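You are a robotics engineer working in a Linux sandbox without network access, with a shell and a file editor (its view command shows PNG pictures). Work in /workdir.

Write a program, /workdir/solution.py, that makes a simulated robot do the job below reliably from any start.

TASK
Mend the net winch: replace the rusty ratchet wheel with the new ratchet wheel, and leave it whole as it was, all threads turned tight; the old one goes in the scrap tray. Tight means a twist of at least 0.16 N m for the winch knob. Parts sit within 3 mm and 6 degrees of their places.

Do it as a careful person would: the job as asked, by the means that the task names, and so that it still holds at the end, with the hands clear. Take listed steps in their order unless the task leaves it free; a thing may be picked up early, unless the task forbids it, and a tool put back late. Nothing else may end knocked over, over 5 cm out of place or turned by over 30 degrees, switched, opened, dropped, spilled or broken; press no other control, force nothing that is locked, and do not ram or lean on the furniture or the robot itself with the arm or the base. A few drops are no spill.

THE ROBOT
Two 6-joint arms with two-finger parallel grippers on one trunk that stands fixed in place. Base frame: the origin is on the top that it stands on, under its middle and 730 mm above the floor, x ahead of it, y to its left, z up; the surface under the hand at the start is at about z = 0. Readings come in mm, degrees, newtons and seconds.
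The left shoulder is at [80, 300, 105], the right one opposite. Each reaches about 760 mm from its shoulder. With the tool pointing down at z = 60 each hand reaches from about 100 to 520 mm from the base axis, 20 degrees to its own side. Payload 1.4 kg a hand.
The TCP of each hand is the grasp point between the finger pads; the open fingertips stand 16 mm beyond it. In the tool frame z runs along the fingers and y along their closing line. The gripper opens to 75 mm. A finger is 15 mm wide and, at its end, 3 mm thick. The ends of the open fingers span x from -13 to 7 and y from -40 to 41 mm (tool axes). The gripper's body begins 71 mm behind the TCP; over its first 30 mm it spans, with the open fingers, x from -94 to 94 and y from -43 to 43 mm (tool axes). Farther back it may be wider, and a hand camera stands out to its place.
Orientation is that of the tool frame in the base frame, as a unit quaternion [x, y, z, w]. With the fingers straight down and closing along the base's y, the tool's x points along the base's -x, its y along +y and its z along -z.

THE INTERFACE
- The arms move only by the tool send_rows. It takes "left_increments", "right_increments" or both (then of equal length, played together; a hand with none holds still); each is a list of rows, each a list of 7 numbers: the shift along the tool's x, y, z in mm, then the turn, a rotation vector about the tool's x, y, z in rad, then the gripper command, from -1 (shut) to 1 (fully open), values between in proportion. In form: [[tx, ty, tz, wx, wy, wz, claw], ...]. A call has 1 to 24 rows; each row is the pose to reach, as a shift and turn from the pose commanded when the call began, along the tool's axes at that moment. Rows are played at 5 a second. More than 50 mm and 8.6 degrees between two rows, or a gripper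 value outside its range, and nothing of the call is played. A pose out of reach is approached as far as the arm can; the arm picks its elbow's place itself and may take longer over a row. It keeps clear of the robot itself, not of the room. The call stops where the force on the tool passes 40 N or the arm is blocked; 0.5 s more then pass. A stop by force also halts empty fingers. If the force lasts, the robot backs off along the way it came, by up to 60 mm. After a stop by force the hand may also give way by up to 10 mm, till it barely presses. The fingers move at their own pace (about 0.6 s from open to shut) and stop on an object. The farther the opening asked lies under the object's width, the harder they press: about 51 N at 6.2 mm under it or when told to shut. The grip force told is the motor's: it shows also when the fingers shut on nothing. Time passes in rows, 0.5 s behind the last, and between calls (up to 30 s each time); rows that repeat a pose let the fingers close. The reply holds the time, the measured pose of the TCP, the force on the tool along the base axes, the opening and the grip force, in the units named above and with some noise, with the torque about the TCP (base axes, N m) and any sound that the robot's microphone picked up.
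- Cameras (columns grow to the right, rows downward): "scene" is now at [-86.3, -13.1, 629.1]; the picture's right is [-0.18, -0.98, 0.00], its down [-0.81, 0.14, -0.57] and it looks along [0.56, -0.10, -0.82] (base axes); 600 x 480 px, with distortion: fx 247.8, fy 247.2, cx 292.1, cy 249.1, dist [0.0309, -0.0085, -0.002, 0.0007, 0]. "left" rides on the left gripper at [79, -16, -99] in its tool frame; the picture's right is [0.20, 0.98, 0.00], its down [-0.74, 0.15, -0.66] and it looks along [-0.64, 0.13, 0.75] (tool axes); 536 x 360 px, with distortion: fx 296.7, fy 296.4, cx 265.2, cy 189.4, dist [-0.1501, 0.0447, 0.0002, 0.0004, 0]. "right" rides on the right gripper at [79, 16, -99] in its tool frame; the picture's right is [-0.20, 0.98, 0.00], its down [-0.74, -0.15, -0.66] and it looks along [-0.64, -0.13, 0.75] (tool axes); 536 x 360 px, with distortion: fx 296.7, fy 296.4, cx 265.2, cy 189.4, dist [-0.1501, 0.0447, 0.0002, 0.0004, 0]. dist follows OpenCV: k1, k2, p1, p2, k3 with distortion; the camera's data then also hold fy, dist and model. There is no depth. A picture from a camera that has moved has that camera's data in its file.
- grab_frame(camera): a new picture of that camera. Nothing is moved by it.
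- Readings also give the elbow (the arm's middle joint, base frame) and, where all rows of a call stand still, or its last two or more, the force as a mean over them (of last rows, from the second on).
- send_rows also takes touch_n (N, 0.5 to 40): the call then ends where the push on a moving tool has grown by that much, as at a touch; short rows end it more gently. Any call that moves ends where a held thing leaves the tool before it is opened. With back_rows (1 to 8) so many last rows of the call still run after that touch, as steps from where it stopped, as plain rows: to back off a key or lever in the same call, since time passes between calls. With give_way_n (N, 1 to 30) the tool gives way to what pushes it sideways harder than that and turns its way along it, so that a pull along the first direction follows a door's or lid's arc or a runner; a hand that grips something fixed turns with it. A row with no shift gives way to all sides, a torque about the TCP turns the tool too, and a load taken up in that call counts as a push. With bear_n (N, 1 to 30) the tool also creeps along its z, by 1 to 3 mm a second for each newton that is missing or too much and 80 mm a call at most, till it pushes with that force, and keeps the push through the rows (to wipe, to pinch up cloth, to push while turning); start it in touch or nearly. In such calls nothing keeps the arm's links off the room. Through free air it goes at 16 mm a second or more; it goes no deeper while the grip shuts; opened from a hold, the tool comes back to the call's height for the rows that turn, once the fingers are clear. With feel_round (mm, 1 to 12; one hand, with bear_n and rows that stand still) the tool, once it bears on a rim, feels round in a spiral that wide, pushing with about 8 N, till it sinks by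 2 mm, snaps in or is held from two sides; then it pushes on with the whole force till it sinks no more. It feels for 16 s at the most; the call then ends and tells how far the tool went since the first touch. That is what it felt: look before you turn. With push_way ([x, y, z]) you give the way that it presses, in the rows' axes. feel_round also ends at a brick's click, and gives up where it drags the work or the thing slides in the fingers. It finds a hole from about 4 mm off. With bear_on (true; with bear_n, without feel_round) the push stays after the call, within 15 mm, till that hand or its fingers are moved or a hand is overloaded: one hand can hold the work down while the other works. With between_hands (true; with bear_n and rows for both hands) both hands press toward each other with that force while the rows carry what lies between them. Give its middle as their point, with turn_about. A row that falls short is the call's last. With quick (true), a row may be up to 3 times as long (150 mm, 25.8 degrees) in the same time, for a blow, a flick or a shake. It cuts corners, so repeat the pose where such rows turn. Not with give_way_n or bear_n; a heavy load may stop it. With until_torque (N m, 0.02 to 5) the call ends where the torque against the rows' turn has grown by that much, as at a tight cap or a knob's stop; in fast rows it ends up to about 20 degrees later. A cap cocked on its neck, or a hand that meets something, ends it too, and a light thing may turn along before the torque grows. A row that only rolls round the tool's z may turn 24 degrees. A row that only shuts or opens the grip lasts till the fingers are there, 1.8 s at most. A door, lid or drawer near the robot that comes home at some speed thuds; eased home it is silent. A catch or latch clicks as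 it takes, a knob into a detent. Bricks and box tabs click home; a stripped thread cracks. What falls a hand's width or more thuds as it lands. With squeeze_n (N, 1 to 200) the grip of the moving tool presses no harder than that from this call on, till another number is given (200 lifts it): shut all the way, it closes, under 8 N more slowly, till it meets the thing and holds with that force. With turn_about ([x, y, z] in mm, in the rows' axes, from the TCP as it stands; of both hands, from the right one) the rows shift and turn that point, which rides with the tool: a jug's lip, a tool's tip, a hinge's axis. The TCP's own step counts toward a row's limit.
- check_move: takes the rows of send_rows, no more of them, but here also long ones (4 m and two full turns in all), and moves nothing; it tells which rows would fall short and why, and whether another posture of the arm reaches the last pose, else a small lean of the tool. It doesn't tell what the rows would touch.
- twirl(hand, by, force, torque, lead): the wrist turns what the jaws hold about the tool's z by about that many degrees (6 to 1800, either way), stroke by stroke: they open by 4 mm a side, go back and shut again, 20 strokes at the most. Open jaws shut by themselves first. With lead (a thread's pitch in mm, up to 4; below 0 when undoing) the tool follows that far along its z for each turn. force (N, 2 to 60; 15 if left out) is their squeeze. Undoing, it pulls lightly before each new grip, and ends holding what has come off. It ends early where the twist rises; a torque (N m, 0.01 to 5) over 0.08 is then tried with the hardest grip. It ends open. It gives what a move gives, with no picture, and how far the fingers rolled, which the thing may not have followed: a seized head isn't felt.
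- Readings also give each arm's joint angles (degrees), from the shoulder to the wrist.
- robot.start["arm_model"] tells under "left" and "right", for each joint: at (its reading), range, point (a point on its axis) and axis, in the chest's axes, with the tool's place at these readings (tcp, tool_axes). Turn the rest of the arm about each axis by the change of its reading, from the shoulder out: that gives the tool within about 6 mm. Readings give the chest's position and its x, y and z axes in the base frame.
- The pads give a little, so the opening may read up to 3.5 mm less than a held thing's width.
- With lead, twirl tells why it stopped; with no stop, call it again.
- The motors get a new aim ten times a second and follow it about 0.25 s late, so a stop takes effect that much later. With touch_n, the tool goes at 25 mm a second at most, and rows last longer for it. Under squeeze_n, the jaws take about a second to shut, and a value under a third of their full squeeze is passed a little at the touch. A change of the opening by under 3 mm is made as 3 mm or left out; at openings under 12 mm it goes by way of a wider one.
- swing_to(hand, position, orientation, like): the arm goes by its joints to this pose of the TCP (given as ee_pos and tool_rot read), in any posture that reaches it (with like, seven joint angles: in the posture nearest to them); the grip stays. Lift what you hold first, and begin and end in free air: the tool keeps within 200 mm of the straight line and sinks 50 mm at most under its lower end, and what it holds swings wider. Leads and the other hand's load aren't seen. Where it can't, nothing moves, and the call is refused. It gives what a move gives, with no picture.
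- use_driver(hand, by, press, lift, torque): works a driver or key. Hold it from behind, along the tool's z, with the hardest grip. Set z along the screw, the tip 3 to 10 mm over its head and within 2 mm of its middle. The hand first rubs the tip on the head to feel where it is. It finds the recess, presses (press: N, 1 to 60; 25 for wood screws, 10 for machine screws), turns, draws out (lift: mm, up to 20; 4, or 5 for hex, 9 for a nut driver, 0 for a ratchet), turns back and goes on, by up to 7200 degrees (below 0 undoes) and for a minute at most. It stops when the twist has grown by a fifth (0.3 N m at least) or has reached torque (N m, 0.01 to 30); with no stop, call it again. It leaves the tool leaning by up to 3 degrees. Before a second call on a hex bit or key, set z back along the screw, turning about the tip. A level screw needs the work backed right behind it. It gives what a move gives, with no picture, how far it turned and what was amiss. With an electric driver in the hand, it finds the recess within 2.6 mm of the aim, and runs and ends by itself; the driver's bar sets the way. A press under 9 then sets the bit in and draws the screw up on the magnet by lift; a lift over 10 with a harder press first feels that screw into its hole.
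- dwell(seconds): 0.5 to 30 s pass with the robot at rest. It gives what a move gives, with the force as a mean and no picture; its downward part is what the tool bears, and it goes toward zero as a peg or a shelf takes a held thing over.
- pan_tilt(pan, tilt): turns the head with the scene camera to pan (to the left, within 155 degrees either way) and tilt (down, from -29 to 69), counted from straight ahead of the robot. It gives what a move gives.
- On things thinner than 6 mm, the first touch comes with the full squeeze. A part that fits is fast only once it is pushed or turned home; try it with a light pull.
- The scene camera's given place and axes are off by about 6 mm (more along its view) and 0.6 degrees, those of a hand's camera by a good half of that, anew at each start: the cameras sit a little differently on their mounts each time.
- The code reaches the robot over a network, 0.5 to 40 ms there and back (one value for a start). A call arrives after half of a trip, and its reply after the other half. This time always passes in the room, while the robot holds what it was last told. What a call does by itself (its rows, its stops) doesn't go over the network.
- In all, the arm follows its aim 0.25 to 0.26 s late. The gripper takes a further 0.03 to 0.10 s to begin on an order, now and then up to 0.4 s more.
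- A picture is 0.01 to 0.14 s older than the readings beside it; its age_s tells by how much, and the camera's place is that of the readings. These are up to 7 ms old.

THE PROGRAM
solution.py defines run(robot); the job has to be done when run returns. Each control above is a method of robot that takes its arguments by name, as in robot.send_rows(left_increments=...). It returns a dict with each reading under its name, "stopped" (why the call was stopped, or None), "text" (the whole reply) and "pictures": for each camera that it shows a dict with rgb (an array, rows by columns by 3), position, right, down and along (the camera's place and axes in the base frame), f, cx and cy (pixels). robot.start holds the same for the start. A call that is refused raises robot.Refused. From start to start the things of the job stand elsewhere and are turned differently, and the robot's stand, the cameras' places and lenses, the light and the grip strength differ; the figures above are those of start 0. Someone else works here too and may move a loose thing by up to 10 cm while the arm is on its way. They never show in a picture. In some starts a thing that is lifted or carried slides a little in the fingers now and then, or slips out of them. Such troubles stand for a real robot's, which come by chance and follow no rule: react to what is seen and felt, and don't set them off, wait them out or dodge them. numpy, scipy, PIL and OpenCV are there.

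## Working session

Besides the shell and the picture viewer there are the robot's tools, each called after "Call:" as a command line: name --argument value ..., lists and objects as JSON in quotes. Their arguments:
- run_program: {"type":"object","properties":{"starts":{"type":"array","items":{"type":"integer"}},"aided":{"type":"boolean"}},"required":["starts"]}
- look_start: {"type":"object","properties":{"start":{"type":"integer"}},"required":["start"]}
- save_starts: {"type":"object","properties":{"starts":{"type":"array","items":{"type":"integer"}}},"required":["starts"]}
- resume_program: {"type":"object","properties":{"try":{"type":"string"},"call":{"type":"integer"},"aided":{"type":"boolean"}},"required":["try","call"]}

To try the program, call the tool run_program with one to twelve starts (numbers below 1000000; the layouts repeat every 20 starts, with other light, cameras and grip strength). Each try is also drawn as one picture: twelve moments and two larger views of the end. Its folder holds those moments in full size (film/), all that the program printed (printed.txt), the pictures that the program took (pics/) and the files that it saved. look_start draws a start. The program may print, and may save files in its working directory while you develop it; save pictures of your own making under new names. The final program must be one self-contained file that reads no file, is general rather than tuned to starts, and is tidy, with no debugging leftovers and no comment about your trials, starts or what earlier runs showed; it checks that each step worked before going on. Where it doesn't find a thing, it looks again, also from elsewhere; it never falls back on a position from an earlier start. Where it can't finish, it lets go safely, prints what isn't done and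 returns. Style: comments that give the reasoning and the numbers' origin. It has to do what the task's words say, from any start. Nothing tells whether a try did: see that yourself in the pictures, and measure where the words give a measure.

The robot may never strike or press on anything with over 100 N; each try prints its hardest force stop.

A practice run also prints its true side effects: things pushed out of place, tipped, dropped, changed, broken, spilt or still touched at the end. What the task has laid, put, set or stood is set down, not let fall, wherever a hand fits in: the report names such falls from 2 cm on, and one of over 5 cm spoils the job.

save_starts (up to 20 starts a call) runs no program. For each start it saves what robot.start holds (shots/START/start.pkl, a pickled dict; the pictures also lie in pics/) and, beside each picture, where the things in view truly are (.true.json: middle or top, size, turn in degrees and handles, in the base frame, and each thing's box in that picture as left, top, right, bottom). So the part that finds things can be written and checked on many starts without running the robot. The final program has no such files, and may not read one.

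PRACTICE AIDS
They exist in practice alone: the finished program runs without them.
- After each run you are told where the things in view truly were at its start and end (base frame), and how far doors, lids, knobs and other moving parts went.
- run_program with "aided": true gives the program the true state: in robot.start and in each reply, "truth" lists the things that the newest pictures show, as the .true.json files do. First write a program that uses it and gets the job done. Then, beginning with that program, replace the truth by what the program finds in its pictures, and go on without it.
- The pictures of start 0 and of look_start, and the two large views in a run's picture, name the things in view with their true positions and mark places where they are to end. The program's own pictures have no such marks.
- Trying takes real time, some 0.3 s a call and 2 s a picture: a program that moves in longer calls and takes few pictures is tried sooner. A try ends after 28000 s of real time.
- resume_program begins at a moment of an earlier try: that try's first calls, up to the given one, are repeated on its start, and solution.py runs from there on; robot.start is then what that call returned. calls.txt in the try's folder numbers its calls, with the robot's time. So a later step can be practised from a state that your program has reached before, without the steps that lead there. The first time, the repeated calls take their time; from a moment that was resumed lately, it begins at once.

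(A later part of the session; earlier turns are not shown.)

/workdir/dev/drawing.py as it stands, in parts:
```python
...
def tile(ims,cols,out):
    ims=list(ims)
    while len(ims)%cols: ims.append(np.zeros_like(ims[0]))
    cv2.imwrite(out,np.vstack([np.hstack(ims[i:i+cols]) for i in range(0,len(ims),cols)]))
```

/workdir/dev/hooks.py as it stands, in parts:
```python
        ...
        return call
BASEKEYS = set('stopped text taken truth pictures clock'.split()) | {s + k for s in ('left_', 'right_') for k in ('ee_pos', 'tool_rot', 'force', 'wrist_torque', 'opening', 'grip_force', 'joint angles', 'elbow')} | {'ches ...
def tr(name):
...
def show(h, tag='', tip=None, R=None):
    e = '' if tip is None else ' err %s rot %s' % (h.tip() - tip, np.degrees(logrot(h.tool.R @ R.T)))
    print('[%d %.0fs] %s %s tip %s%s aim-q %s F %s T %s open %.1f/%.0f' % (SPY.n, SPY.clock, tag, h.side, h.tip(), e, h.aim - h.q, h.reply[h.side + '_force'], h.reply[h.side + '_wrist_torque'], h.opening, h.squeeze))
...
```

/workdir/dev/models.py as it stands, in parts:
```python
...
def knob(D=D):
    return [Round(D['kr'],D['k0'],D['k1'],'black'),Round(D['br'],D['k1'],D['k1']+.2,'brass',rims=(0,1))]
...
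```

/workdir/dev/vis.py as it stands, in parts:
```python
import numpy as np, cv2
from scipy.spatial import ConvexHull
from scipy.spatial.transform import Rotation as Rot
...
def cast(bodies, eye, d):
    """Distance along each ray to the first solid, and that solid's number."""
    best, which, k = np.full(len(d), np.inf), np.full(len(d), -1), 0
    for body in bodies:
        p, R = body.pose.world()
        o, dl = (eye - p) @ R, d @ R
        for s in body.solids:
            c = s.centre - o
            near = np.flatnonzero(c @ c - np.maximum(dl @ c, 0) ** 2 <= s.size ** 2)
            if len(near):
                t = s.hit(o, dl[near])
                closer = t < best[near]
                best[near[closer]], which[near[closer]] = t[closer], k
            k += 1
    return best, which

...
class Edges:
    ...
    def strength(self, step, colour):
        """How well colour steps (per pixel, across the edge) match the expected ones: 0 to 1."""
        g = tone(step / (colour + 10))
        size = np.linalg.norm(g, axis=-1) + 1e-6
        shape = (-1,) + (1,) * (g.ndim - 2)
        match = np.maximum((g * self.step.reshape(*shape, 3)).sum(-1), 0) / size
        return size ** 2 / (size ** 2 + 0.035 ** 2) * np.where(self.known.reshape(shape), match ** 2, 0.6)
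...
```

View /workdir/pics/m.png

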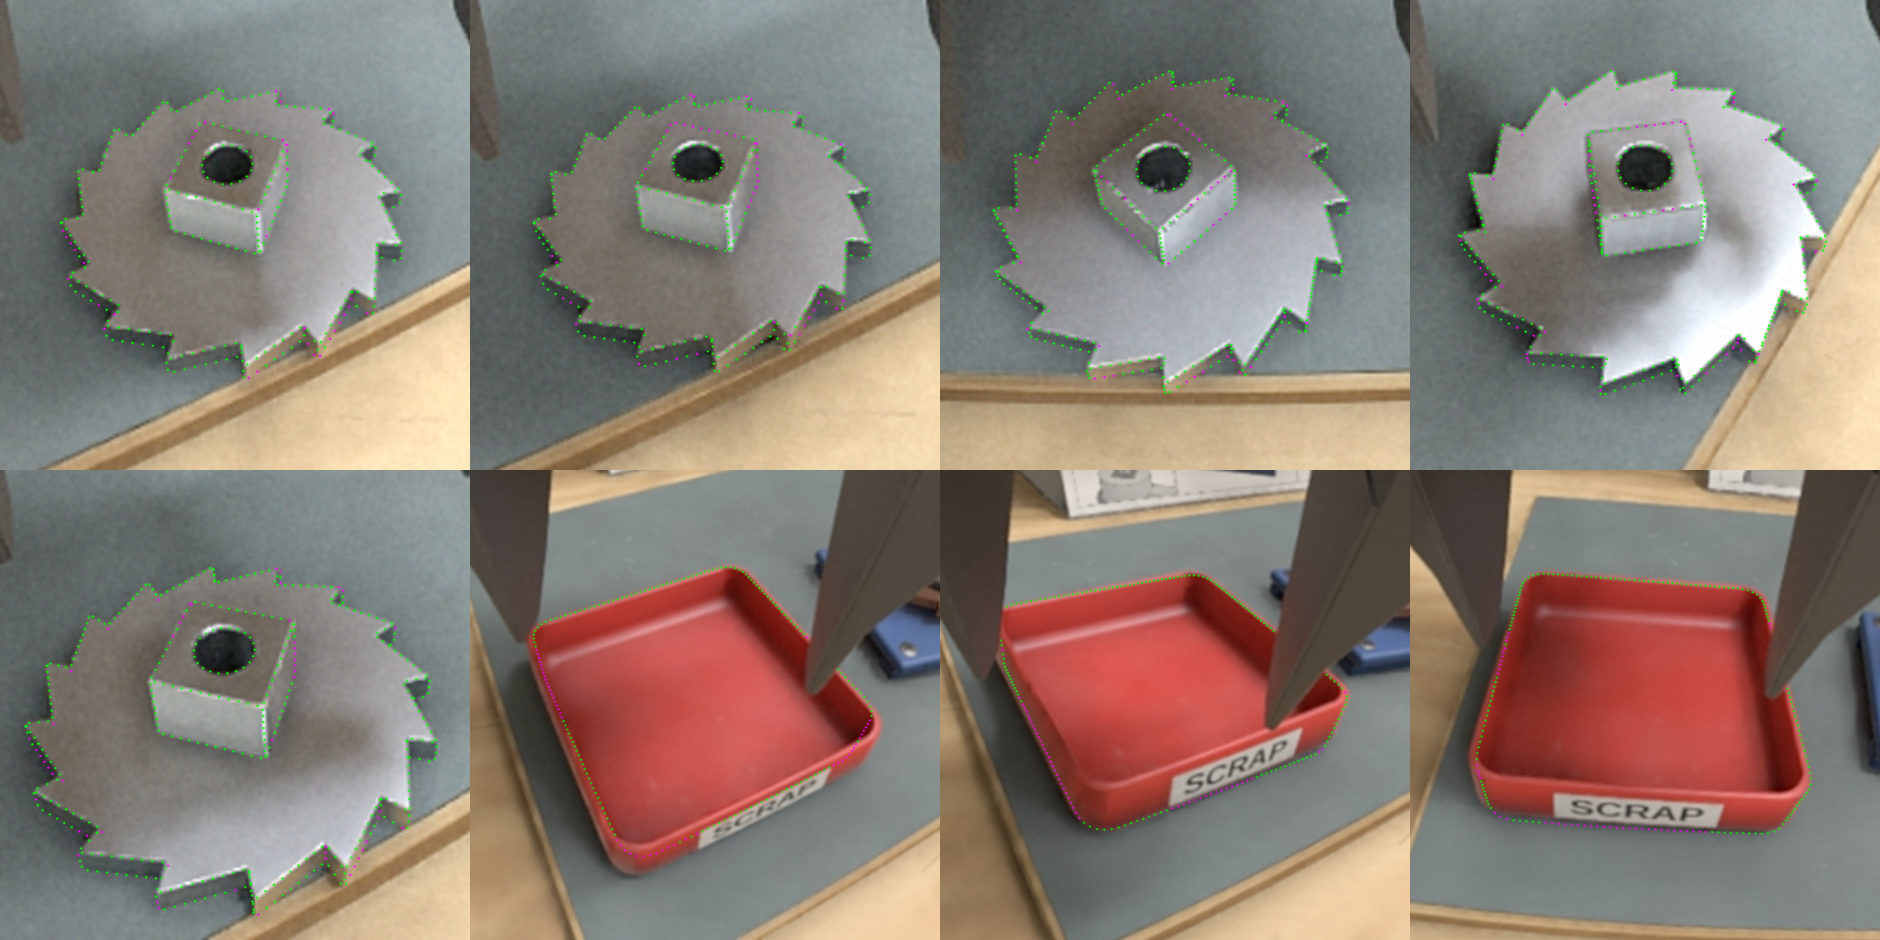

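```bash
cd /workdir && mkdir -p old && cp -r src old/src1 && cat > src/1_head.py <<'EOF'
"""Mend the net winch: swap the rusty ratchet wheel for the new one.

The winch is a stack on an upright shaft: ratchet wheel, drum, crank, knob. The knob is unscrewed and
put aside, the drum is lifted off with the crank riding on it, the wheels are swapped, and all goes
back in reverse. The bores have 0.6 mm of play and the arms' readings are several millimetres off, so
models of the parts are fitted to the hand cameras' pictures before each grasp and each fit.
Lengths are in mm, angles in degrees, forces in N.
"""
import cv2
import numpy as np
from scipy.spatial import ConvexHull
from scipy.spatial.transform import Rotation

UP = np.array([0.0, 0.0, 1.0])


class Trouble(Exception):
    """A step did not work; the text says which."""


def unit(v):
    return v / np.maximum(np.linalg.norm(v, axis=-1, keepdims=True), 1e-9)


def rotvec(w):
    return Rotation.from_rotvec(w).as_matrix()


def logrot(R):
    return Rotation.from_matrix(R).as_rotvec()


def rz(degrees):
    c, s = np.cos(np.radians(degrees)), np.sin(np.radians(degrees))
    return np.array([[c, -s, 0], [s, c, 0], [0, 0, 1]])


def ahead(degrees):
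    return rz(degrees)[:, 0]


def heading(v):
    return np.degrees(np.arctan2(v[1], v[0]))


def wrap(degrees, period=360.0):
    return (degrees + period / 2) % period - period / 2


def lean_of(R):
    """Degrees by which a part's axis is off the vertical."""
    return np.degrees(np.arccos(np.clip(R[2, 2], -1, 1)))


def apart(a, b):
    """Level distance between points."""
    return np.linalg.norm((a - b)[..., :2], axis=-1)


def grid(*axes):
    return np.array(np.meshgrid(*axes)).reshape(len(axes), -1).T


def square(reach, step):
    """Level shifts on a grid round zero."""
    axis = np.arange(-(reach // step), reach // step + 1) * step
    return grid(axis, axis, [0.0])


def doubt(mm, degrees):
    """Covariance of a pose from the expected size of its errors, single numbers or one per axis."""
    return np.diag(np.r_[np.ones(3) * mm, np.ones(3) * np.radians(degrees)] ** 2)


class Pose:
    """A place and axes, in the base frame or riding on another pose."""

    def __init__(self, p=(0, 0, 0), R=np.eye(3), parent=None):
        self.p, self.R, self.parent = np.array(p, float), np.array(R, float), parent

    def world(self):
        if self.parent is None:
            return self.p, self.R
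        p, R = self.parent.world()
        return p + R @ self.p, R @ self.R

    def chain(self):
        return [self] + (self.parent.chain() if self.parent else [])

    def ride_on(self, parent):
        """Change the parent and stay in place."""
        p, R = self.world()
        origin, axes = parent.world() if parent else (np.zeros(3), np.eye(3))
        self.p, self.R, self.parent = (p - origin) @ axes, axes.T @ R, parent


EOF
cat > src/2_vision.py <<'EOF'
# ---------------------------------------------------------------- solids, and fitting them to pictures

# Typical picture colours. Only the direction of the step between two of them is used, so light and
# colour cast matter little. Bare steel mirrors its surroundings and has no colour to expect.
COLOURS = dict(blue=(58, 82, 135), board=(112, 124, 122), wood=(205, 165, 115), rust=(112, 74, 58),
               black=(45, 45, 45), strap=(165, 163, 150), red=(185, 45, 38), finger=(56, 54, 52),
               screw=(95, 95, 95), brass=(120, 100, 50), bright=(150, 150, 152), steel=None)

# A solid tells where rays hit it, and gives points on the edges that an eye may see: each with the
# edge's direction and the outward side. Its weight is the trust in those edges; 0 only hides others.


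def along(a, b, step):
    m = max(1, int(np.linalg.norm(b - a) / step))
    return a + np.outer((np.arange(m) + 0.5) / m, b - a), np.tile(unit(b - a), (m, 1))


def nonzero(x):
    return np.where(np.abs(x) < 1e-9, 1e-9, x)


class Round:
    """An upright cylinder, or with r1 a cone; rims tells whether its lower and upper rim show."""

    def __init__(self, r, z0, z1, colour, at=(0, 0), r1=None, weight=1.0, rims=(1, 1)):
        self.r0, self.r1, self.z0, self.z1 = r, r if r1 is None else r1, z0, z1
        self.colour, self.at, self.weight, self.rims = colour, np.array([*at, 0.0]), weight, rims
        self.slope = (self.r1 - self.r0) / (z1 - z0)
        self.centre = self.at + [0, 0, (z0 + z1) / 2]
        self.size = np.hypot(max(self.r0, self.r1), (z1 - z0) / 2)

    def hit(self, o, d):
        o, k = o - self.at, self.slope
        r = self.r0 + k * (o[2] - self.z0)
        a = d[:, 0] ** 2 + d[:, 1] ** 2 - (k * d[:, 2]) ** 2
        b = d[:, :2] @ o[:2] - r * k * d[:, 2]
        disc = b * b - a * (o[:2] @ o[:2] - r * r)
        t = (-b - np.sqrt(np.maximum(disc, 0))) / nonzero(a)
        z = o[2] + t * d[:, 2]
        best = np.where((disc > 0) & (t > 0) & (z >= self.z0) & (z <= self.z1), t, np.inf)
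        for z, r in ((self.z0, self.r0), (self.z1, self.r1)):
            t = (z - o[2]) / nonzero(d[:, 2])
            inside = (t > 0) & (np.linalg.norm(o[:2] + t[:, None] * d[:, :2], axis=1) <= r)
            best = np.where(inside, np.minimum(t, best), best)
        return best

    def edges(self, eye, step):
        out, e, k = [], eye - self.at, self.slope
        for z, r, shows in zip((self.z0, self.z1), (self.r0, self.r1), self.rims):
            if shows:
                a = np.linspace(0, 2 * np.pi, max(12, int(2 * np.pi * r / step)), endpoint=False)
                n = np.c_[np.cos(a), np.sin(a), 0 * a]
                out.append((self.at + r * n + z * UP, np.cross(UP, n), n))
        c = (self.r0 + k * (e[2] - self.z0)) / max(np.hypot(e[0], e[1]), 1e-6)
        if self.z1 - self.z0 > 2.5 and abs(c) < 1:
            for side in (-1, 1):
                n = ahead(heading(e) + side * np.degrees(np.arccos(c)))
                P, T = along(self.at + self.r0 * n + self.z0 * UP, self.at + self.r1 * n + self.z1 * UP, step)
                out.append((P, T, np.tile(n, (len(P), 1))))
        return out


class Prism:
    """An upright prism on an anticlockwise outline; with a fillet its edges show only in outline."""

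    def __init__(self, corners, z0, z1, colour, weight=1.0, fillet=0.0, rims=(1, 1)):
        self.a = np.array(corners, float)
        self.e = np.roll(self.a, -1, 0) - self.a
        self.n = unit(np.c_[self.e[:, 1], -self.e[:, 0], 0 * self.e[:, 0]])
        self.z0, self.z1, self.colour, self.weight, self.fillet, self.rims = z0, z1, colour, weight, fillet, rims
        self.centre = np.r_[self.a.mean(0), (z0 + z1) / 2]
        self.size = np.hypot(np.linalg.norm(self.a - self.centre[:2], axis=1).max(), (z1 - z0) / 2)

    def hit(self, o, d):
        rel = self.a - o[:2]
        den = nonzero(np.outer(d[:, 0], self.e[:, 1]) - np.outer(d[:, 1], self.e[:, 0]))
        t = (rel[:, 0] * self.e[:, 1] - rel[:, 1] * self.e[:, 0]) / den
        u = (np.outer(d[:, 1], rel[:, 0]) - np.outer(d[:, 0], rel[:, 1])) / den
        crosses = (u >= 0) & (u < 1)
        z = o[2] + t * d[:, 2:]
        best = np.where(crosses & (t > 0) & (z >= self.z0) & (z <= self.z1), t, np.inf).min(1)
        for z in (self.z0, self.z1):
            tz = (z - o[2]) / nonzero(d[:, 2])
            inside = (tz > 0) & ((crosses & (t > tz[:, None])).sum(1) % 2 == 1)
            best = np.where(inside, np.minimum(tz, best), best)
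        return best

    def edges(self, eye, step):
        out = []
        for i, (a, e, n) in enumerate(zip(self.a, self.e, self.n)):
            facing = (eye[:2] - a) @ n[:2] > 0
            for z, up, shows in zip((self.z0, self.z1), (-1, 1), self.rims):
                outline = facing != ((eye[2] - z) * up > 0)
                if shows and (outline or facing and not self.fillet):
                    P, T = along(np.r_[a, z], np.r_[a + e, z], step)
                    if self.fillet:
                        m = unit(np.cross(T, P - eye))
                        P = P + self.fillet * (m * np.sign(m @ (n + up * UP))[:, None] - n - up * UP)
                    out.append((P, T, np.tile(n, (len(P), 1))))
            if self.z1 - self.z0 > 4 and not self.fillet:
                P, T = along(np.r_[a, self.z0], np.r_[a, self.z1], step)
                out.append((P, T, np.tile(unit(n + self.n[i - 1]), (len(P), 1))))
        return out


class Hull:
    """The convex hull of some corners, of which only the outline shows."""

    def __init__(self, corners, colour, weight=1.0):
        self.v, self.colour, self.weight = np.array(corners, float), colour, weight
        self.hull = ConvexHull(self.v)
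        self.centre = self.v.mean(0)
        self.size = np.linalg.norm(self.v - self.centre, axis=1).max()

    def hit(self, o, d):
        eq = self.hull.equations
        den = nonzero(d @ eq[:, :3].T)
        t = -(eq[:, :3] @ o + eq[:, 3]) / den
        near, far = np.where(den < 0, t, -np.inf).max(1), np.where(den > 0, t, np.inf).min(1)
        return np.where((near < far) & (near > 0), near, np.inf)

    def edges(self, eye, step):
        eq, out = self.hull.equations, []
        seen = eq[:, :3] @ eye + eq[:, 3] > 0
        for i in np.flatnonzero(seen):
            for k, j in enumerate(self.hull.neighbors[i]):
                if not seen[j]:
                    P, T = along(*self.v[np.delete(self.hull.simplices[i], k)], step)
                    out.append((P, T, np.tile(unit(eq[i, :3] + eq[j, :3]), (len(P), 1))))
        return out


class Body:
    def __init__(self, solids, pose, name=''):
        self.solids, self.pose, self.name = solids, pose, name

    def at(self):
        return self.pose.world()[0]

    def yaw(self):
        return heading(self.pose.world()[1][:, 0])


def cast(bodies, eye, d):
    """Distance along each ray to the first solid, and that solid's number."""
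    best, which, k = np.full(len(d), np.inf), np.full(len(d), -1), 0
    for body in bodies:
        p, R = body.pose.world()
        o, local = (eye - p) @ R, d @ R
        for s in body.solids:
            c = s.centre - o
            near = np.flatnonzero(c @ c - np.maximum(local @ c, 0) ** 2 <= s.size ** 2)
            if len(near):
                t = s.hit(o, local[near])
                closer = t < best[near]
                best[near[closer]], which[near[closer]] = t[closer], k
            k += 1
    return best, which


def camera_pose(pic):
    axes = np.c_[pic['right'], pic['down'], pic['along']]
    return Pose(pic['position'], Rotation.from_matrix(axes).as_matrix())


class View:
    """A picture and the pose of its camera."""

    def __init__(self, pic, pose):
        self.pic, self.pose, self.f = pic, pose, pic['f']
        self.rgb = cv2.GaussianBlur(pic['rgb'].astype(np.float32), (0, 0), 0.6)
        self.h, self.w = self.rgb.shape[:2]

    def eye(self):
        return self.pose.world()[0]

    def project(self, X):
        p, R = self.pose.world()
        c = (X - p) @ R
        z = np.maximum(c[..., 2], 1e-3)
        x, y = np.clip(c[..., 0] / z, -2, 2), np.clip(c[..., 1] / z, -2, 2)
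        k1, k2, p1, p2, k3 = self.pic.get('dist', np.zeros(5))
        r2 = x * x + y * y
        g = 1 + r2 * (k1 + r2 * (k2 + r2 * k3))
        u, v = x * g + 2 * p1 * x * y + p2 * (r2 + 2 * x * x), y * g + p1 * (r2 + 2 * y * y) + 2 * p2 * x * y
        return np.stack([self.pic['cx'] + self.f * u, self.pic['cy'] + self.pic.get('fy', self.f) * v], -1)

    def inside(self, uv, margin=3):
        return np.all((uv >= margin) & (uv < np.array([self.w, self.h]) - margin), axis=-1)

    def sample(self, uv):
        flat = uv.reshape(len(uv), -1, 2).astype(np.float32)
        colours = cv2.remap(self.rgb, flat, None, cv2.INTER_LINEAR, borderMode=cv2.BORDER_REPLICATE)
        return colours.reshape(*uv.shape[:-1], 3)


def tone(logstep):
    """A step in log colour with most of its brightness taken out, since shadows change that."""
    return logstep - 0.6 * logstep.mean(-1, keepdims=True)


class Edges:
    """The points of a body's edges that a view can see, some px pixels apart."""

    def __init__(self, view, body, scene, px=4.0):
        self.view, self.body = view, body
        eye, (p, R) = view.eye(), body.pose.world()
        local = (eye - p) @ R
        solids = [s for b in scene for s in b.solids]
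        first = sum(len(b.solids) for b in scene[:scene.index(body)])
        pieces = [(*e, np.full(len(e[0]), first + k)) for k, s in enumerate(body.solids) if s.weight
                  for e in s.edges(local, px * np.linalg.norm(local - s.centre) / view.f)]
        P, T, N, own = (np.concatenate(x) for x in zip(*pieces))
        keep = view.inside(view.project(P @ R.T + p))
        P, T, N, own = P[keep], T[keep], N[keep], own[keep]
        X = P @ R.T + p
        dist = np.linalg.norm(X - eye, axis=1)
        across = np.cross(T @ R.T, unit(X - eye))
        M = unit(across) * (dist / view.f)[:, None]  # one pixel across the edge
        # Three rays a point: is it hidden, and what lies on either side of it?
        t, which = cast(scene, eye, unit(np.vstack([X + 0.3 * N @ R.T, X + 1.5 * M, X - 1.5 * M]) - eye))
        _, plus, minus = which.reshape(3, -1)
        keep = (t[:len(X)] > dist - 1.2) & ((plus == own) | (minus == own)) & (np.linalg.norm(across, axis=1) > 0.25)
        logs = np.log(np.array([COLOURS[s.colour] or (np.nan,) * 3 for s in solids] + [(np.nan,) * 3]) + 10.0)
        step = tone(logs[plus] - logs[minus])
        size = np.linalg.norm(step, axis=1)
        # Between like colours an edge shows only on shiny metal.
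        keep &= ~(size < 0.1) | np.array([s.colour in ('steel', 'bright') for s in solids])[own]
        self.known, self.step = (size >= 0.1)[keep], np.nan_to_num(unit(step))[keep]
        self.weight = (np.array([s.weight for s in solids])[own] * np.where(size < 0.1, 0.5, 1))[keep]
        self.P, self.T, self.M = P[keep], T[keep], (M @ R)[keep]

    def placed(self):
        p, R = self.body.pose.world()
        return self.P @ R.T + p, self.M @ R.T, self.T @ R.T

    def strength(self, step, colour):
        """How well colour steps (per pixel, across the edge) match the expected ones: 0 to 1."""
        g = tone(step / (colour + 10))
        size = np.linalg.norm(g, axis=-1) + 1e-6
        match = np.maximum((g * self.step[:, None]).sum(-1), 0) / size
        # Steps of 3.5 % a pixel stand clear of the cameras' grain.
        return size ** 2 / (size ** 2 + 0.035 ** 2) * np.where(self.known[:, None], match ** 2, 0.6)

    def measure(self, reach):
        """Look so many pixels across every edge point for the three likeliest colour steps."""
        X, M, T = self.placed()
        uv = self.view.project(X)
        across, lengthwise = self.view.project(X + M) - uv, unit(self.view.project(X + 0.1 * T) - uv)
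        s = np.arange(-reach - 1.5, reach + 1.6, 0.5)
        at = uv[:, None] + s[:, None] * across[:, None]
        profile = sum(self.view.sample(at + k * lengthwise[:, None]) for k in (-1.3, 0, 1.3)) / 3
        step = (profile[:, 4:] + profile[:, 3:-1] - profile[:, 1:-3] - profile[:, :-4]) / 3
        score = self.strength(step, profile[:, 2:-2]) * self.view.inside(at[:, 2:-2], 1)
        size = np.linalg.norm(step, axis=-1)
        a, b, c = size[:, :-2], size[:, 1:-1], size[:, 2:]
        score = score[:, 1:-1] * ((b > a) & (b >= c))
        where = s[3:-3] + 0.25 * (a - c) / np.minimum(a - 2 * b + c, -1e-6)  # the top of a parabola
        top = np.argsort(-score, axis=1)[:, :3]
        self.score = np.take_along_axis(score, top, 1)
        self.where = np.where(self.score > 0, np.take_along_axis(where, top, 1), 0)
        p, R = self.view.pose.world()
        self.X0, self.M0 = (X - p) @ R, M @ R / (M * M).sum(1, keepdims=True)

    def offsets(self):
        """Pixels from the model's edges, as the poses now stand, to the steps found; points; pixels per mm."""
        p, R = self.view.pose.world()
        X = self.placed()[0]
        c = (X - p) @ R
        depth = np.linalg.norm(c, axis=1) / np.linalg.norm(self.X0, axis=1)
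        return self.where - (((c - self.X0) * self.M0).sum(1) / depth)[:, None], X, self.M0 @ R.T / depth[:, None]

    def support(self):
        """For each point, how surely the picture has its edge within a pixel."""
        return (self.score * np.exp(-0.5 * self.offsets()[0] ** 2)).max(1)


def fit(targets, scene, free, reaches=(8, 5, 3), expected=None):
    """Move the free poses till the edges of the targets [(view, body)] lie on the pictures' colour steps.

    free gives each pose's covariance round where it is expected (by default where it stands).
    Returns the edges and the poses' covariances after the fit.
    """
    poses = list(free)
    expected = [(expected or {}).get(q, (q.p, q.R)) for q in poses]
    prior = np.linalg.inv(block_diag(*free.values()))
    for reach in reaches:
        sets = [e for e in (Edges(view, body, scene) for view, body in targets) if len(e.P)]
        for e in sets:
            e.measure(reach)
        # Gauss-Newton; each point leans on the steps near it, and ever nearer ones as the fit closes in.
        for width in np.geomspace(reach / 2, max(reach / 4.5, 0.7), 6):
            H = prior.copy()
            g = prior @ np.concatenate([np.r_[p - q.p, logrot(R @ q.R.T)] for q, (p, R) in zip(poses, expected)])
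            for e in sets:
                r, X, M = e.offsets()
                w = e.score * np.exp(-0.5 * (r / width) ** 2)
                w = w / (w.sum(1, keepdims=True) + 0.25) * e.weight[:, None] / (2.0 * width) ** 2
                J = np.zeros((len(X), len(poses), 6))
                for sign, chain in ((1, e.body.pose.chain()), (-1, e.view.pose.chain())):
                    for q in filter(free.__contains__, chain):
                        axes = q.parent.world()[1] if q.parent else np.eye(3)
                        J[:, poses.index(q)] += sign * np.c_[M @ axes, np.cross(X - q.world()[0], M) @ axes]
                J = J.reshape(len(X), -1)
                H += J.T @ (J * w.sum(1)[:, None])
                g += J.T @ (w * r).sum(1)
            for q, d in zip(poses, np.linalg.solve(H, g).reshape(-1, 6)):
                q.p, q.R = q.p + d[:3], rotvec(d[3:]) @ q.R
    C = np.linalg.inv(H)
    return sets, {q: C[6 * k:6 * k + 6, 6 * k:6 * k + 6] for k, q in enumerate(poses)}


def support(sets, *bodies):
    """Mean support of those bodies' edges; a body that is barely in view gets little."""
    found = [e.support() for e in sets if e.body in bodies]
    return sum(s.sum() for s in found) / max(sum(len(s) for s in found), 25)


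def search(view, bodies, scene, shifts, px=6.0, width=1.5):
    """For each shift of the bodies, how well their edges meet colour steps that wide in pixels."""
    total, weight = np.zeros(len(shifts)), 1e-9
    for e in (Edges(view, body, scene, px) for body in bodies):
        if len(e.P):
            X, M, _ = e.placed()
            a, b = (view.project((X + side * width * M)[:, None] + shifts) for side in (-1, 1))
            ca, cb = view.sample(a), view.sample(b)
            total += e.weight @ (e.strength((cb - ca) / 3, (ca + cb) / 2) * view.inside(a))
            weight += e.weight.sum()
    return total / weight


EOF
sed -i 's/^from scipy.spatial import ConvexHull/from scipy.linalg import block_diag\nfrom scipy.spatial import ConvexHull/' src/1_head.py
cat > src/3_shapes.py <<'EOF'
# ---------------------------------------------------------------- the things of the job

# All sizes were measured by fitting these shapes to pictures from several sides.
BOARD_TOP, TRAY_FLOOR, SHAFT_TOP = 11.0, 4.0, 131.0
TIP = np.array([0.5, 0.0, 16.0])  # between the fingertips, in the tool frame


def rect(x0, x1, y0, y1):
    return [(x0, y0), (x1, y0), (x1, y1), (x0, y1)]


def plate_shape():
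    """Origin under the shaft, x towards the pawl: plate, feet, screws, pawl and shaft."""
    pawl = [(52.5, -35.4), (65.5, -36.4), (66.7, 1.4), (59.5, 12.8)]
    return [Prism(rect(-60, 100, -50, 50), 21, 26.4, 'blue', fillet=1.5, rims=(0, 1)),
            *[Prism(rect(-58, 98, y - 6, y + 6), BOARD_TOP, 21, 'blue', weight=0) for y in (-42, 42)],
            *[Round(4.7, 26.4, 27.3, 'screw', (x, y), rims=(0, 1)) for x in (-50, 90) for y in (-40, 40)],
            Prism(pawl, 40.5, 40.8, 'bright', weight=0.5, rims=(0, 1)),
            Round(5.0, 26.4, SHAFT_TOP, 'steel')]


def tray_shape():
    corners = [rz(90 * k) @ ((half - 11) * np.array([1, 1, 0]) + 11 * ahead(a)) + z * UP
               for half, z in ((61.2, 0), (62.5, 28)) for k in range(4) for a in (0, 30, 60, 90)]
    return [Hull(corners, 'red')]


def wheel_shape(disc, hub):
    """Sixteen saw teeth, the square hub and the dark mouth of its bore."""
    teeth = [r * ahead(22.5 * k + 1.2)[:2] for k in range(16) for r in (34.5, 40.0)]
    return [Prism(teeth, 0, 6, disc), Prism(rect(-10.5, 10.5, -10.5, 10.5), 6, 20.8, hub),
            Round(5.6, 20.8, 20.9, 'black', rims=(0, 1))]


def drum_shape():
    return [Round(27.5, 0, 6, 'black'), Round(26.85, 6, 49.7, 'strap', rims=(1, 0)), Round(27.5, 49.7, 54.4, 'black')]


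def crank_shape():
    arm = [(20, -9), *[(83.5, 0) + 9 * ahead(a)[:2] for a in range(-90, 91, 30)], (20, 9)]
    return [Round(22.9, 0, 20, 'steel'), Prism(arm, 0, 4.6, 'steel'),
            Round(5.5, 4.6, 29.4, 'red', (83.5, 0), 10.6, rims=(1, 0)),
            Round(10.6, 29.4, 41.4, 'red', (83.5, 0), 9.05, rims=(0, 1))]


def knob_shape():
    return [Round(17.45, 1.2, 13.9, 'black'), Round(6.8, 13.9, 14.1, 'brass', rims=(0, 1))]


# Sections of the two finger wedges: tool z, then x of the near and far side, y of the inner and outer.
FINGERS = (((16.0, 7.0, -5.0, -0.6, 2.9), (-8.6, 7.1, -25.9, 0.9, 7.0),
            (-52.3, 7.4, -62.9, 3.5, 25.4), (-61, 7.4, -70.3, 4.0, 25.8)),
           ((16.8, 5.9, -6.5, 0.1, 3.4), (-5.7, 5.6, -24.6, 0.4, 7.0),
            (-46.9, 4.9, -57.9, 1.0, 24.0), (-61, 4.7, -69.2, 1.2, 24.7)))


def hand_shape(opening, mirror):
    """Rail and motor, which only hide things, and the fingers; the left hand mirrors the right."""
    solids = [Prism(rect(-50, 12, -95, 95), -85, -61, 'finger', weight=0),
              Round(36, -190, -85, 'finger', (-12, 0), weight=0)]
    for sections, way in zip(FINGERS, (mirror, -mirror)):
        rings = [[(x, way * (opening / 2 + y), z) for x in (near, far) for y in (inner, outer)]
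                 for z, near, far, inner, outer in sections]
        solids += [Hull(rings[0] + rings[1], 'finger'), Hull(rings[1] + rings[2] + rings[3], 'finger')]
    return solids


def hand_balls(opening, mirror):
    """Balls (x, y, z, radius) that wrap the fingers, the rail, the motor and the camera."""
    fingers = [(x, side * (opening / 2 + y), z, r) for side in (-1, 1)
               for x, y, z, r in ((0, 1, 11, 8), (-7, 3, -5, 16), (-18, 7, -28, 25), (-45, 12, -55, 26))]
    rail = [(-15, y, -78, 30) for y in (-72, -36, 0, 36, 72)]
    return np.array(fingers + rail + [(-8, 0, -125, 42), (-8, 0, -180, 45), (86, 16 * mirror, -104, 30)])


class Part(Body):
    """A thing that can be moved, with what the job needs to know of it.

    seat: height of its foot on the shaft.   bore: height of its bore's mouth above its foot.
    width: across the grip.   low: height of the fingers' lowest corner above its foot.
    depth: how far above the fingertips the pads should bear.   tilts: of the tool, best first.
    period: the turn after which it looks the same, 0 if it is round.
    weight, centre: what the arm has to carry, and where; measured from the arm's sag.
    """

    def __init__(self, name, solids, radius, period, seat=0.0, bore=0.0, width=0.0, low=0.0, depth=0.0, tilts=(),
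                 weight=0.0, centre=(0, 0, 0)):
        super().__init__(solids, Pose(), name)
        self.radius, self.period, self.seat, self.bore = radius, period, seat, bore
        self.width, self.low, self.depth, self.tilts = width, low, depth, tilts
        self.weight, self.centre = weight, np.array(centre, float)
        self.place = None  # None while not found, else 'shaft', 'drum', 'hand', 'loose' or 'tray'
        # Points on its edges and middles, for keeping clear of it.
        self.points = np.vstack([e[0] for s in solids for e in s.edges(np.array([1.0, 2.0, 5000.0]), 14)]
                                + [s.centre for s in solids])

    def cloud(self):
        p, R = self.pose.world()
        return self.points @ R.T + p


EOF
cat > src/4_arm.py <<'EOF'
# ---------------------------------------------------------------- the arms

JOINTS = [0, 1, 3, 4, 5, 6]  # of the seven readings, the third is a dummy
# Measured on free moves: degrees by which each joint trails its aim, and N mm it takes per radian of that.
FRICTION = np.array([0.35, 0.65, 0.7, 0.75, 0.5, 0.55])
STIFFNESS = np.array([80.0, 80, 80, 10, 10, 10]) * 1000
# Expected errors of the readings: the joints' zeros, their bending (degrees per 100 mm of lever), a shift
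# of the whole arm against the bench as the scene camera saw it, and a shift of the tool on the wrist.
ERRORS = np.array([1.5, 1.2, 1.5, 4, 2.5, 2.5, 0, 0.1, 0.15, 0.5, 0.5, 0, 9, 9, 5, 1.5, 1.5, 2])
# What may change from look to look through the joints' play.
DRIFT = np.array([0.08, 0.1, 0.1, 0.25, 0.25, 0.25, 0, 0, 0, 0, 0, 0, 0.3, 0.3, 0.3, 0, 0, 0])


def pointing(yaw, tilt):
    """Tool axes with the fingers tilted outward along a heading and closing level."""
    return rz(yaw) @ rotvec([0, np.radians(180 - tilt), 0])


class Kinematics:
    """The arm as its readings have it."""

    def __init__(self, start, side):
        model = {key: np.array(value) for key, value in start['arm_model'][side].items()}
        chest, axes = np.array(start['chest position']), np.array(start['chest axes'])
        self.at, self.limits = model['at'][JOINTS], model['range'][JOINTS]
        self.points, self.axes = chest + model['point'][JOINTS] @ axes, unit(model['axis'][JOINTS] @ axes)
        self.tcp, self.R = chest + model['tcp'] @ axes, Rotation.from_matrix((model['tool_axes'] @ axes).T).as_matrix()

    def chain(self, q):
        """A point on each joint's axis, those axes, and the tool's place and axes."""
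        R, t, points, axes = np.eye(3), np.zeros(3), [], []
        for point, axis, turn in zip(self.points, self.axes, rotvec(self.axes * np.radians(q - self.at)[:, None])):
            points.append(R @ point + t)
            axes.append(R @ axis)
            t, R = t + R @ (point - turn @ point), R @ turn
        return np.array(points), np.array(axes), R @ self.tcp + t, R @ self.R

    def forward(self, q):
        """Tool place, tool axes and the Jacobian (per radian)."""
        points, axes, p, R = self.chain(q)
        return p, R, np.vstack([np.cross(axes, p - points).T, axes.T])

    def inverse(self, p, R, q):
        """Joint angles near q for a tool pose, and the Jacobian there; None if there are none."""
        scale = np.array([1, 1, 1, 200, 200, 200])
        for _ in range(20):
            p1, R1, J = self.forward(q)
            error, A = scale * np.r_[p - p1, logrot(R @ R1.T)], scale[:, None] * J
            if np.linalg.norm(error) < 0.02:
                return q, J
            step = np.linalg.solve(A.T @ A + 4 * np.eye(6), A.T @ error)
            q = q + np.degrees(step * min(1, 0.5 / np.abs(step).max()))
        return None

    def margin(self, q):
        return min((q - self.limits[:, 0]).min(), (self.limits[:, 1] - q).min())


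class Hand:
    """An arm, moved by joint aims. Poses given to it are true ones: a Kalman filter learns from each look
    how the readings err, and the aims lead by the joints' friction and by the sag under a load."""

    def __init__(self, robot, side):
        self.robot, self.side, self.mirror = robot, side, 1 if side == 'right' else -1
        self.kin = Kinematics(robot.start, side)
        self.errors, self.looks = np.zeros(len(ERRORS)), 0
        self.sag, self.drag, self.way = np.zeros(6), FRICTION.copy(), np.zeros(6)
        self.claw, self.load, self.tool = 1.0, None, Pose()
        self.read(robot.start)
        self.aim, self.home = self.q.copy(), self.q.copy()
        # Degrees at the joints come with only millimetres at the fingertips: a shift of the arm offsets them.
        mix = np.eye(len(ERRORS))
        mix[12:15, :12] = -self.sensitivity()[:3, :12]
        self.unsure = mix @ np.diag(ERRORS ** 2) @ mix.T
        self.camera = camera_pose(robot.start['pictures'][side])
        self.camera.ride_on(self.tool)

    def true_pose(self, q):
        e = self.errors
        lever = self.kin.forward(q + e[:6])[2][2] / 100
        p, R, J = self.kin.forward(q + e[:6] + e[6:12] * lever)
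        return p + e[12:15] + R @ e[15:], R, J

    def solve(self, tip, R, near=None, margin=3.0):
        """Joint readings that truly put the fingertips there, so many degrees from their ends; or None."""
        e = self.errors
        if near is None:
            near = self.home + [self.bearing(tip), -20, 30, -20, 0, 0]
            near[5] = wrap(near[0] - heading(R[:, 1]) + 90)
        found = self.kin.inverse(tip - R @ (TIP + e[15:]) - e[12:15], R, near + e[:6])
        if found is not None:
            q = found[0] - e[:6] - e[6:12] * found[1][2] / 100
            if self.kin.margin(q) >= margin:
                return q
        return None

    def read(self, reply):
        self.reply = reply
        q = np.array(reply[self.side + '_joint angles'])[JOINTS]
        R = Rotation.from_quat(reply[self.side + '_tool_rot']).as_matrix()
        exact = self.kin.inverse(np.array(reply[self.side + '_ee_pos']), R, q)
        self.q, self.opening = q if exact is None else exact[0], reply[self.side + '_opening']
        self.tool.p, self.tool.R, self.J = self.true_pose(self.q)
        self.body = Body(hand_shape(self.opening, self.mirror), self.tool)

    def sensitivity(self):
        """How the true tool pose changes with each of the errors."""
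        J = np.radians(self.J)
        return np.hstack([J, J * self.J[2] / 100, np.eye(6, 3), np.eye(6, 3) @ self.tool.R])

    def before_look(self):
        """Covariance of the tool's pose as it is known without the coming picture."""
        self.unsure = self.unsure + np.diag(DRIFT ** 2)
        H = self.sensitivity()
        return H @ self.unsure @ H.T

    def after_look(self, covariance):
        """Learn from the tool pose that a fit has left behind."""
        p, R, H = self.tool.p, self.tool.R, self.sensitivity()
        before = H @ self.unsure @ H.T
        gain = self.unsure @ H.T @ np.linalg.inv(before)
        for _ in range(3):
            p1, R1, _ = self.true_pose(self.q)
            self.errors = self.errors + gain @ np.r_[p - p1, logrot(R @ R1.T)]
        self.unsure = self.unsure - gain @ (before - covariance) @ gain.T
        self.looks += 1

    def links(self):
        """Upper arm and forearm as rods, which hide things from the cameras."""
        points, rods = self.kin.chain(self.q)[0], []
        for a, b, radius in ((points[0] * [1, 1, 0], points[1], 50), (points[1], points[2], 48),
                             (points[2], points[3], 62), (points[3], points[5], 45)):
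            z = unit(b - a)
            x = unit(np.cross(z, [0.3, 1, 0.2]))
            rod = Round(radius, -20, np.linalg.norm(b - a) + 30, 'steel', weight=0)
            rods.append(Body([rod], Pose(a, np.c_[x, np.cross(z, x), z])))
        return rods

    def balls(self, q):
        """Middles and radii of the balls round the hand at these joint readings."""
        p, R, _ = self.true_pose(q)
        balls = hand_balls(max(self.opening, 37.5 * (self.claw + 1)), self.mirror)
        return balls[:, :3] @ R.T + p, balls[:, 3]

    def bearing(self, p):
        return heading(p - self.kin.points[0])

    def tip(self):
        return self.tool.p + self.tool.R @ TIP

    def carrying_to(self, p, yaw):
        """Fingertip place and tool axes that stand the load upright with its foot at p."""
        R = rz(yaw) @ self.load.pose.R.T
        return p + R @ (TIP - self.load.pose.p), R

    def line(self, *stops, pace=25.0, start=None):
        """Joint path on straight lines through the stops (fingertip place, tool axes), pace mm a row."""
        path = [self.q if start is None else start]
        p0, R0, _ = self.true_pose(path[0])
        p0 = p0 + R0 @ TIP
        for p1, R1 in stops:
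            w = logrot(R0.T @ R1)
            n = int(max(np.linalg.norm(p1 - p0) / pace, np.degrees(np.linalg.norm(w)) / min(7.0, pace / 2))) + 1
            for k in np.arange(1, n + 1) / n:
                path.append(self.solve(p0 + k * (p1 - p0), R0 @ rotvec(k * w), path[-1], margin=0))
                if path[-1] is None:
                    raise Trouble(f'the {self.side} hand cannot reach {np.round(p1)}')
            p0, R0 = p1, R1
        return path[1:]

    def rows(self, steps):
        p0, R0, _ = self.kin.forward(self.aim)
        poses = [(*self.kin.forward(q)[:2], claw) for q, claw in steps]
        return {self.side + '_increments': [np.r_[(p - p0) @ R0, logrot(R0.T @ R), c].tolist() for p, R, c in poses]}

    def allows(self, path):
        """Whether the robot would follow this path without meeting itself."""
        some = path[::-(len(path) // 24 + 1)][::-1]
        try:
            return 'short' not in self.robot.check_move(**self.rows([(q, self.claw) for q in some]))['text']
        except self.robot.Refused:
            return False

    def send(self, aims, claws=None, **options):
        """Play joint aims as rows, split up where they pass a row's limits; False if the robot stopped them."""
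        limit, steps, last = 2.9 if options.get('quick') else 0.97, [], self.aim
        for aim, claw in zip(aims, claws or [self.claw] * len(aims)):
            aim = np.clip(aim, self.kin.limits[:, 0] + 0.3, self.kin.limits[:, 1] - 0.3)
            (p0, R0, _), (p1, R1, _) = self.kin.forward(last), self.kin.forward(aim)
            size = max(np.linalg.norm(p1 - p0) / 50, np.degrees(np.linalg.norm(logrot(R0.T @ R1))) / 8.6)
            steps += [(q, claw) for q in np.linspace(last, aim, int(size / limit) + 2)[1:]]
            last = aim
        for first in range(0, len(steps), 24):
            reply = self.robot.send_rows(**self.rows(steps[first:first + 24]), **options)
            self.aim, self.claw = steps[first:first + 24][-1]
            self.read(reply)
            if reply['stopped'] or any('out of reach' in key for key in reply):
                self.aim, self.way = self.q.copy(), np.zeros(6)
                return False
        return True

    def strain(self, q, push):
        """Degrees by which the aims must lie beyond q to carry the load and push with that force."""
        _, R, J = self.kin.forward(q + self.errors[:6])
        wrench = np.r_[push, np.cross(R @ TIP, push)].astype(float)
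        if self.load:
            lift, pose = self.load.weight * UP, self.load.pose
            wrench += np.r_[lift, np.cross(R @ (pose.p + pose.R @ self.load.centre), lift)]
        return self.sag + np.degrees(J.T @ wrench / STIFFNESS)

    def lead(self, path, push=(0, 0, 0)):
        """Aims that run ahead of the path by each joint's friction."""
        aims, turned = [], self.q
        for q in path:
            moved = np.abs(q - turned) > 0.1
            self.way, turned = np.where(moved, np.sign(q - turned), self.way), np.where(moved, q, turned)
            aims.append(q + self.strain(q, push) + self.way * self.drag)
        return aims

    def follow(self, path, free=True, push=(0, 0, 0), **options):
        """Run along a joint path. In free air, what it misses the end by trims the sag and the friction."""
        before, aims = self.q, self.lead(path, push)
        done = self.send(aims + aims[-1:], **options)
        if done and free:
            miss = np.clip(path[-1] - self.q, -1.5, 1.5) * (np.abs(self.q - before) > 0.4)
            self.sag = self.sag + 0.35 * miss
            self.drag = np.clip(self.drag + 0.15 * self.way * miss, 0.5 * FRICTION, 2 * FRICTION)
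        return done

    def move(self, *stops, pace=25.0, **options):
        return self.follow(self.line(*stops, pace=pace), **options)

    def nudge(self, tip, R, point=TIP):
        """One small step that brings a point of the tool closer to where that pose has it.

        A joint that starts to move jumps by some 0.15 degrees, so of all choices of joints to move
        the one is taken that is likely to end best. Sideways errors count most.
        """
        p, R1, J = self.true_pose(self.q)
        J[:3] += np.cross(J[3:].T, R1 @ point).T
        scale = np.array([1, 1, 0.4, 30, 30, 25])
        error = scale * np.r_[tip + R @ (point - TIP) - p - R1 @ point, logrot(R @ R1.T)]
        J, choices = np.radians(J) * scale[:, None], []
        for use in grid(*[(False, True)] * 6)[1:]:
            step = np.zeros(6)
            step[use] = np.linalg.lstsq(J[:, use], error, rcond=None)[0]
            choices.append((np.sum((error - J @ step) ** 2) + np.sum((0.15 * J[:, use]) ** 2), step))
        step = min(choices, key=lambda choice: choice[0])[1]
        way = np.sign(step)
        fresh = self.q + step + self.strain(self.q, (0, 0, 0)) + way * self.drag
        further = np.where(way == self.way, self.aim + 0.7 * step, fresh)
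        aim = np.where(way == 0, self.aim, way * np.maximum(way * fresh, way * further))
        self.way = np.where(way == 0, self.way, way)
        self.send([aim, aim])

    def relax(self):
        """Aim at where the arm is, so that it neither pushes nor springs away."""
        self.way = np.zeros(6)
        self.send([self.q + self.strain(self.q, (0, 0, 0))])

    def set_opening(self, mm, **options):
        self.send([self.aim], [claw_for(mm)], **options)

    def picture(self):
        return View(self.robot.grab_frame(camera=self.side)['pictures'][self.side], self.camera)


def claw_for(opening):
    return float(np.clip(opening / 37.5 - 1, -1, 1))


EOF
```

```text
(no output)
```

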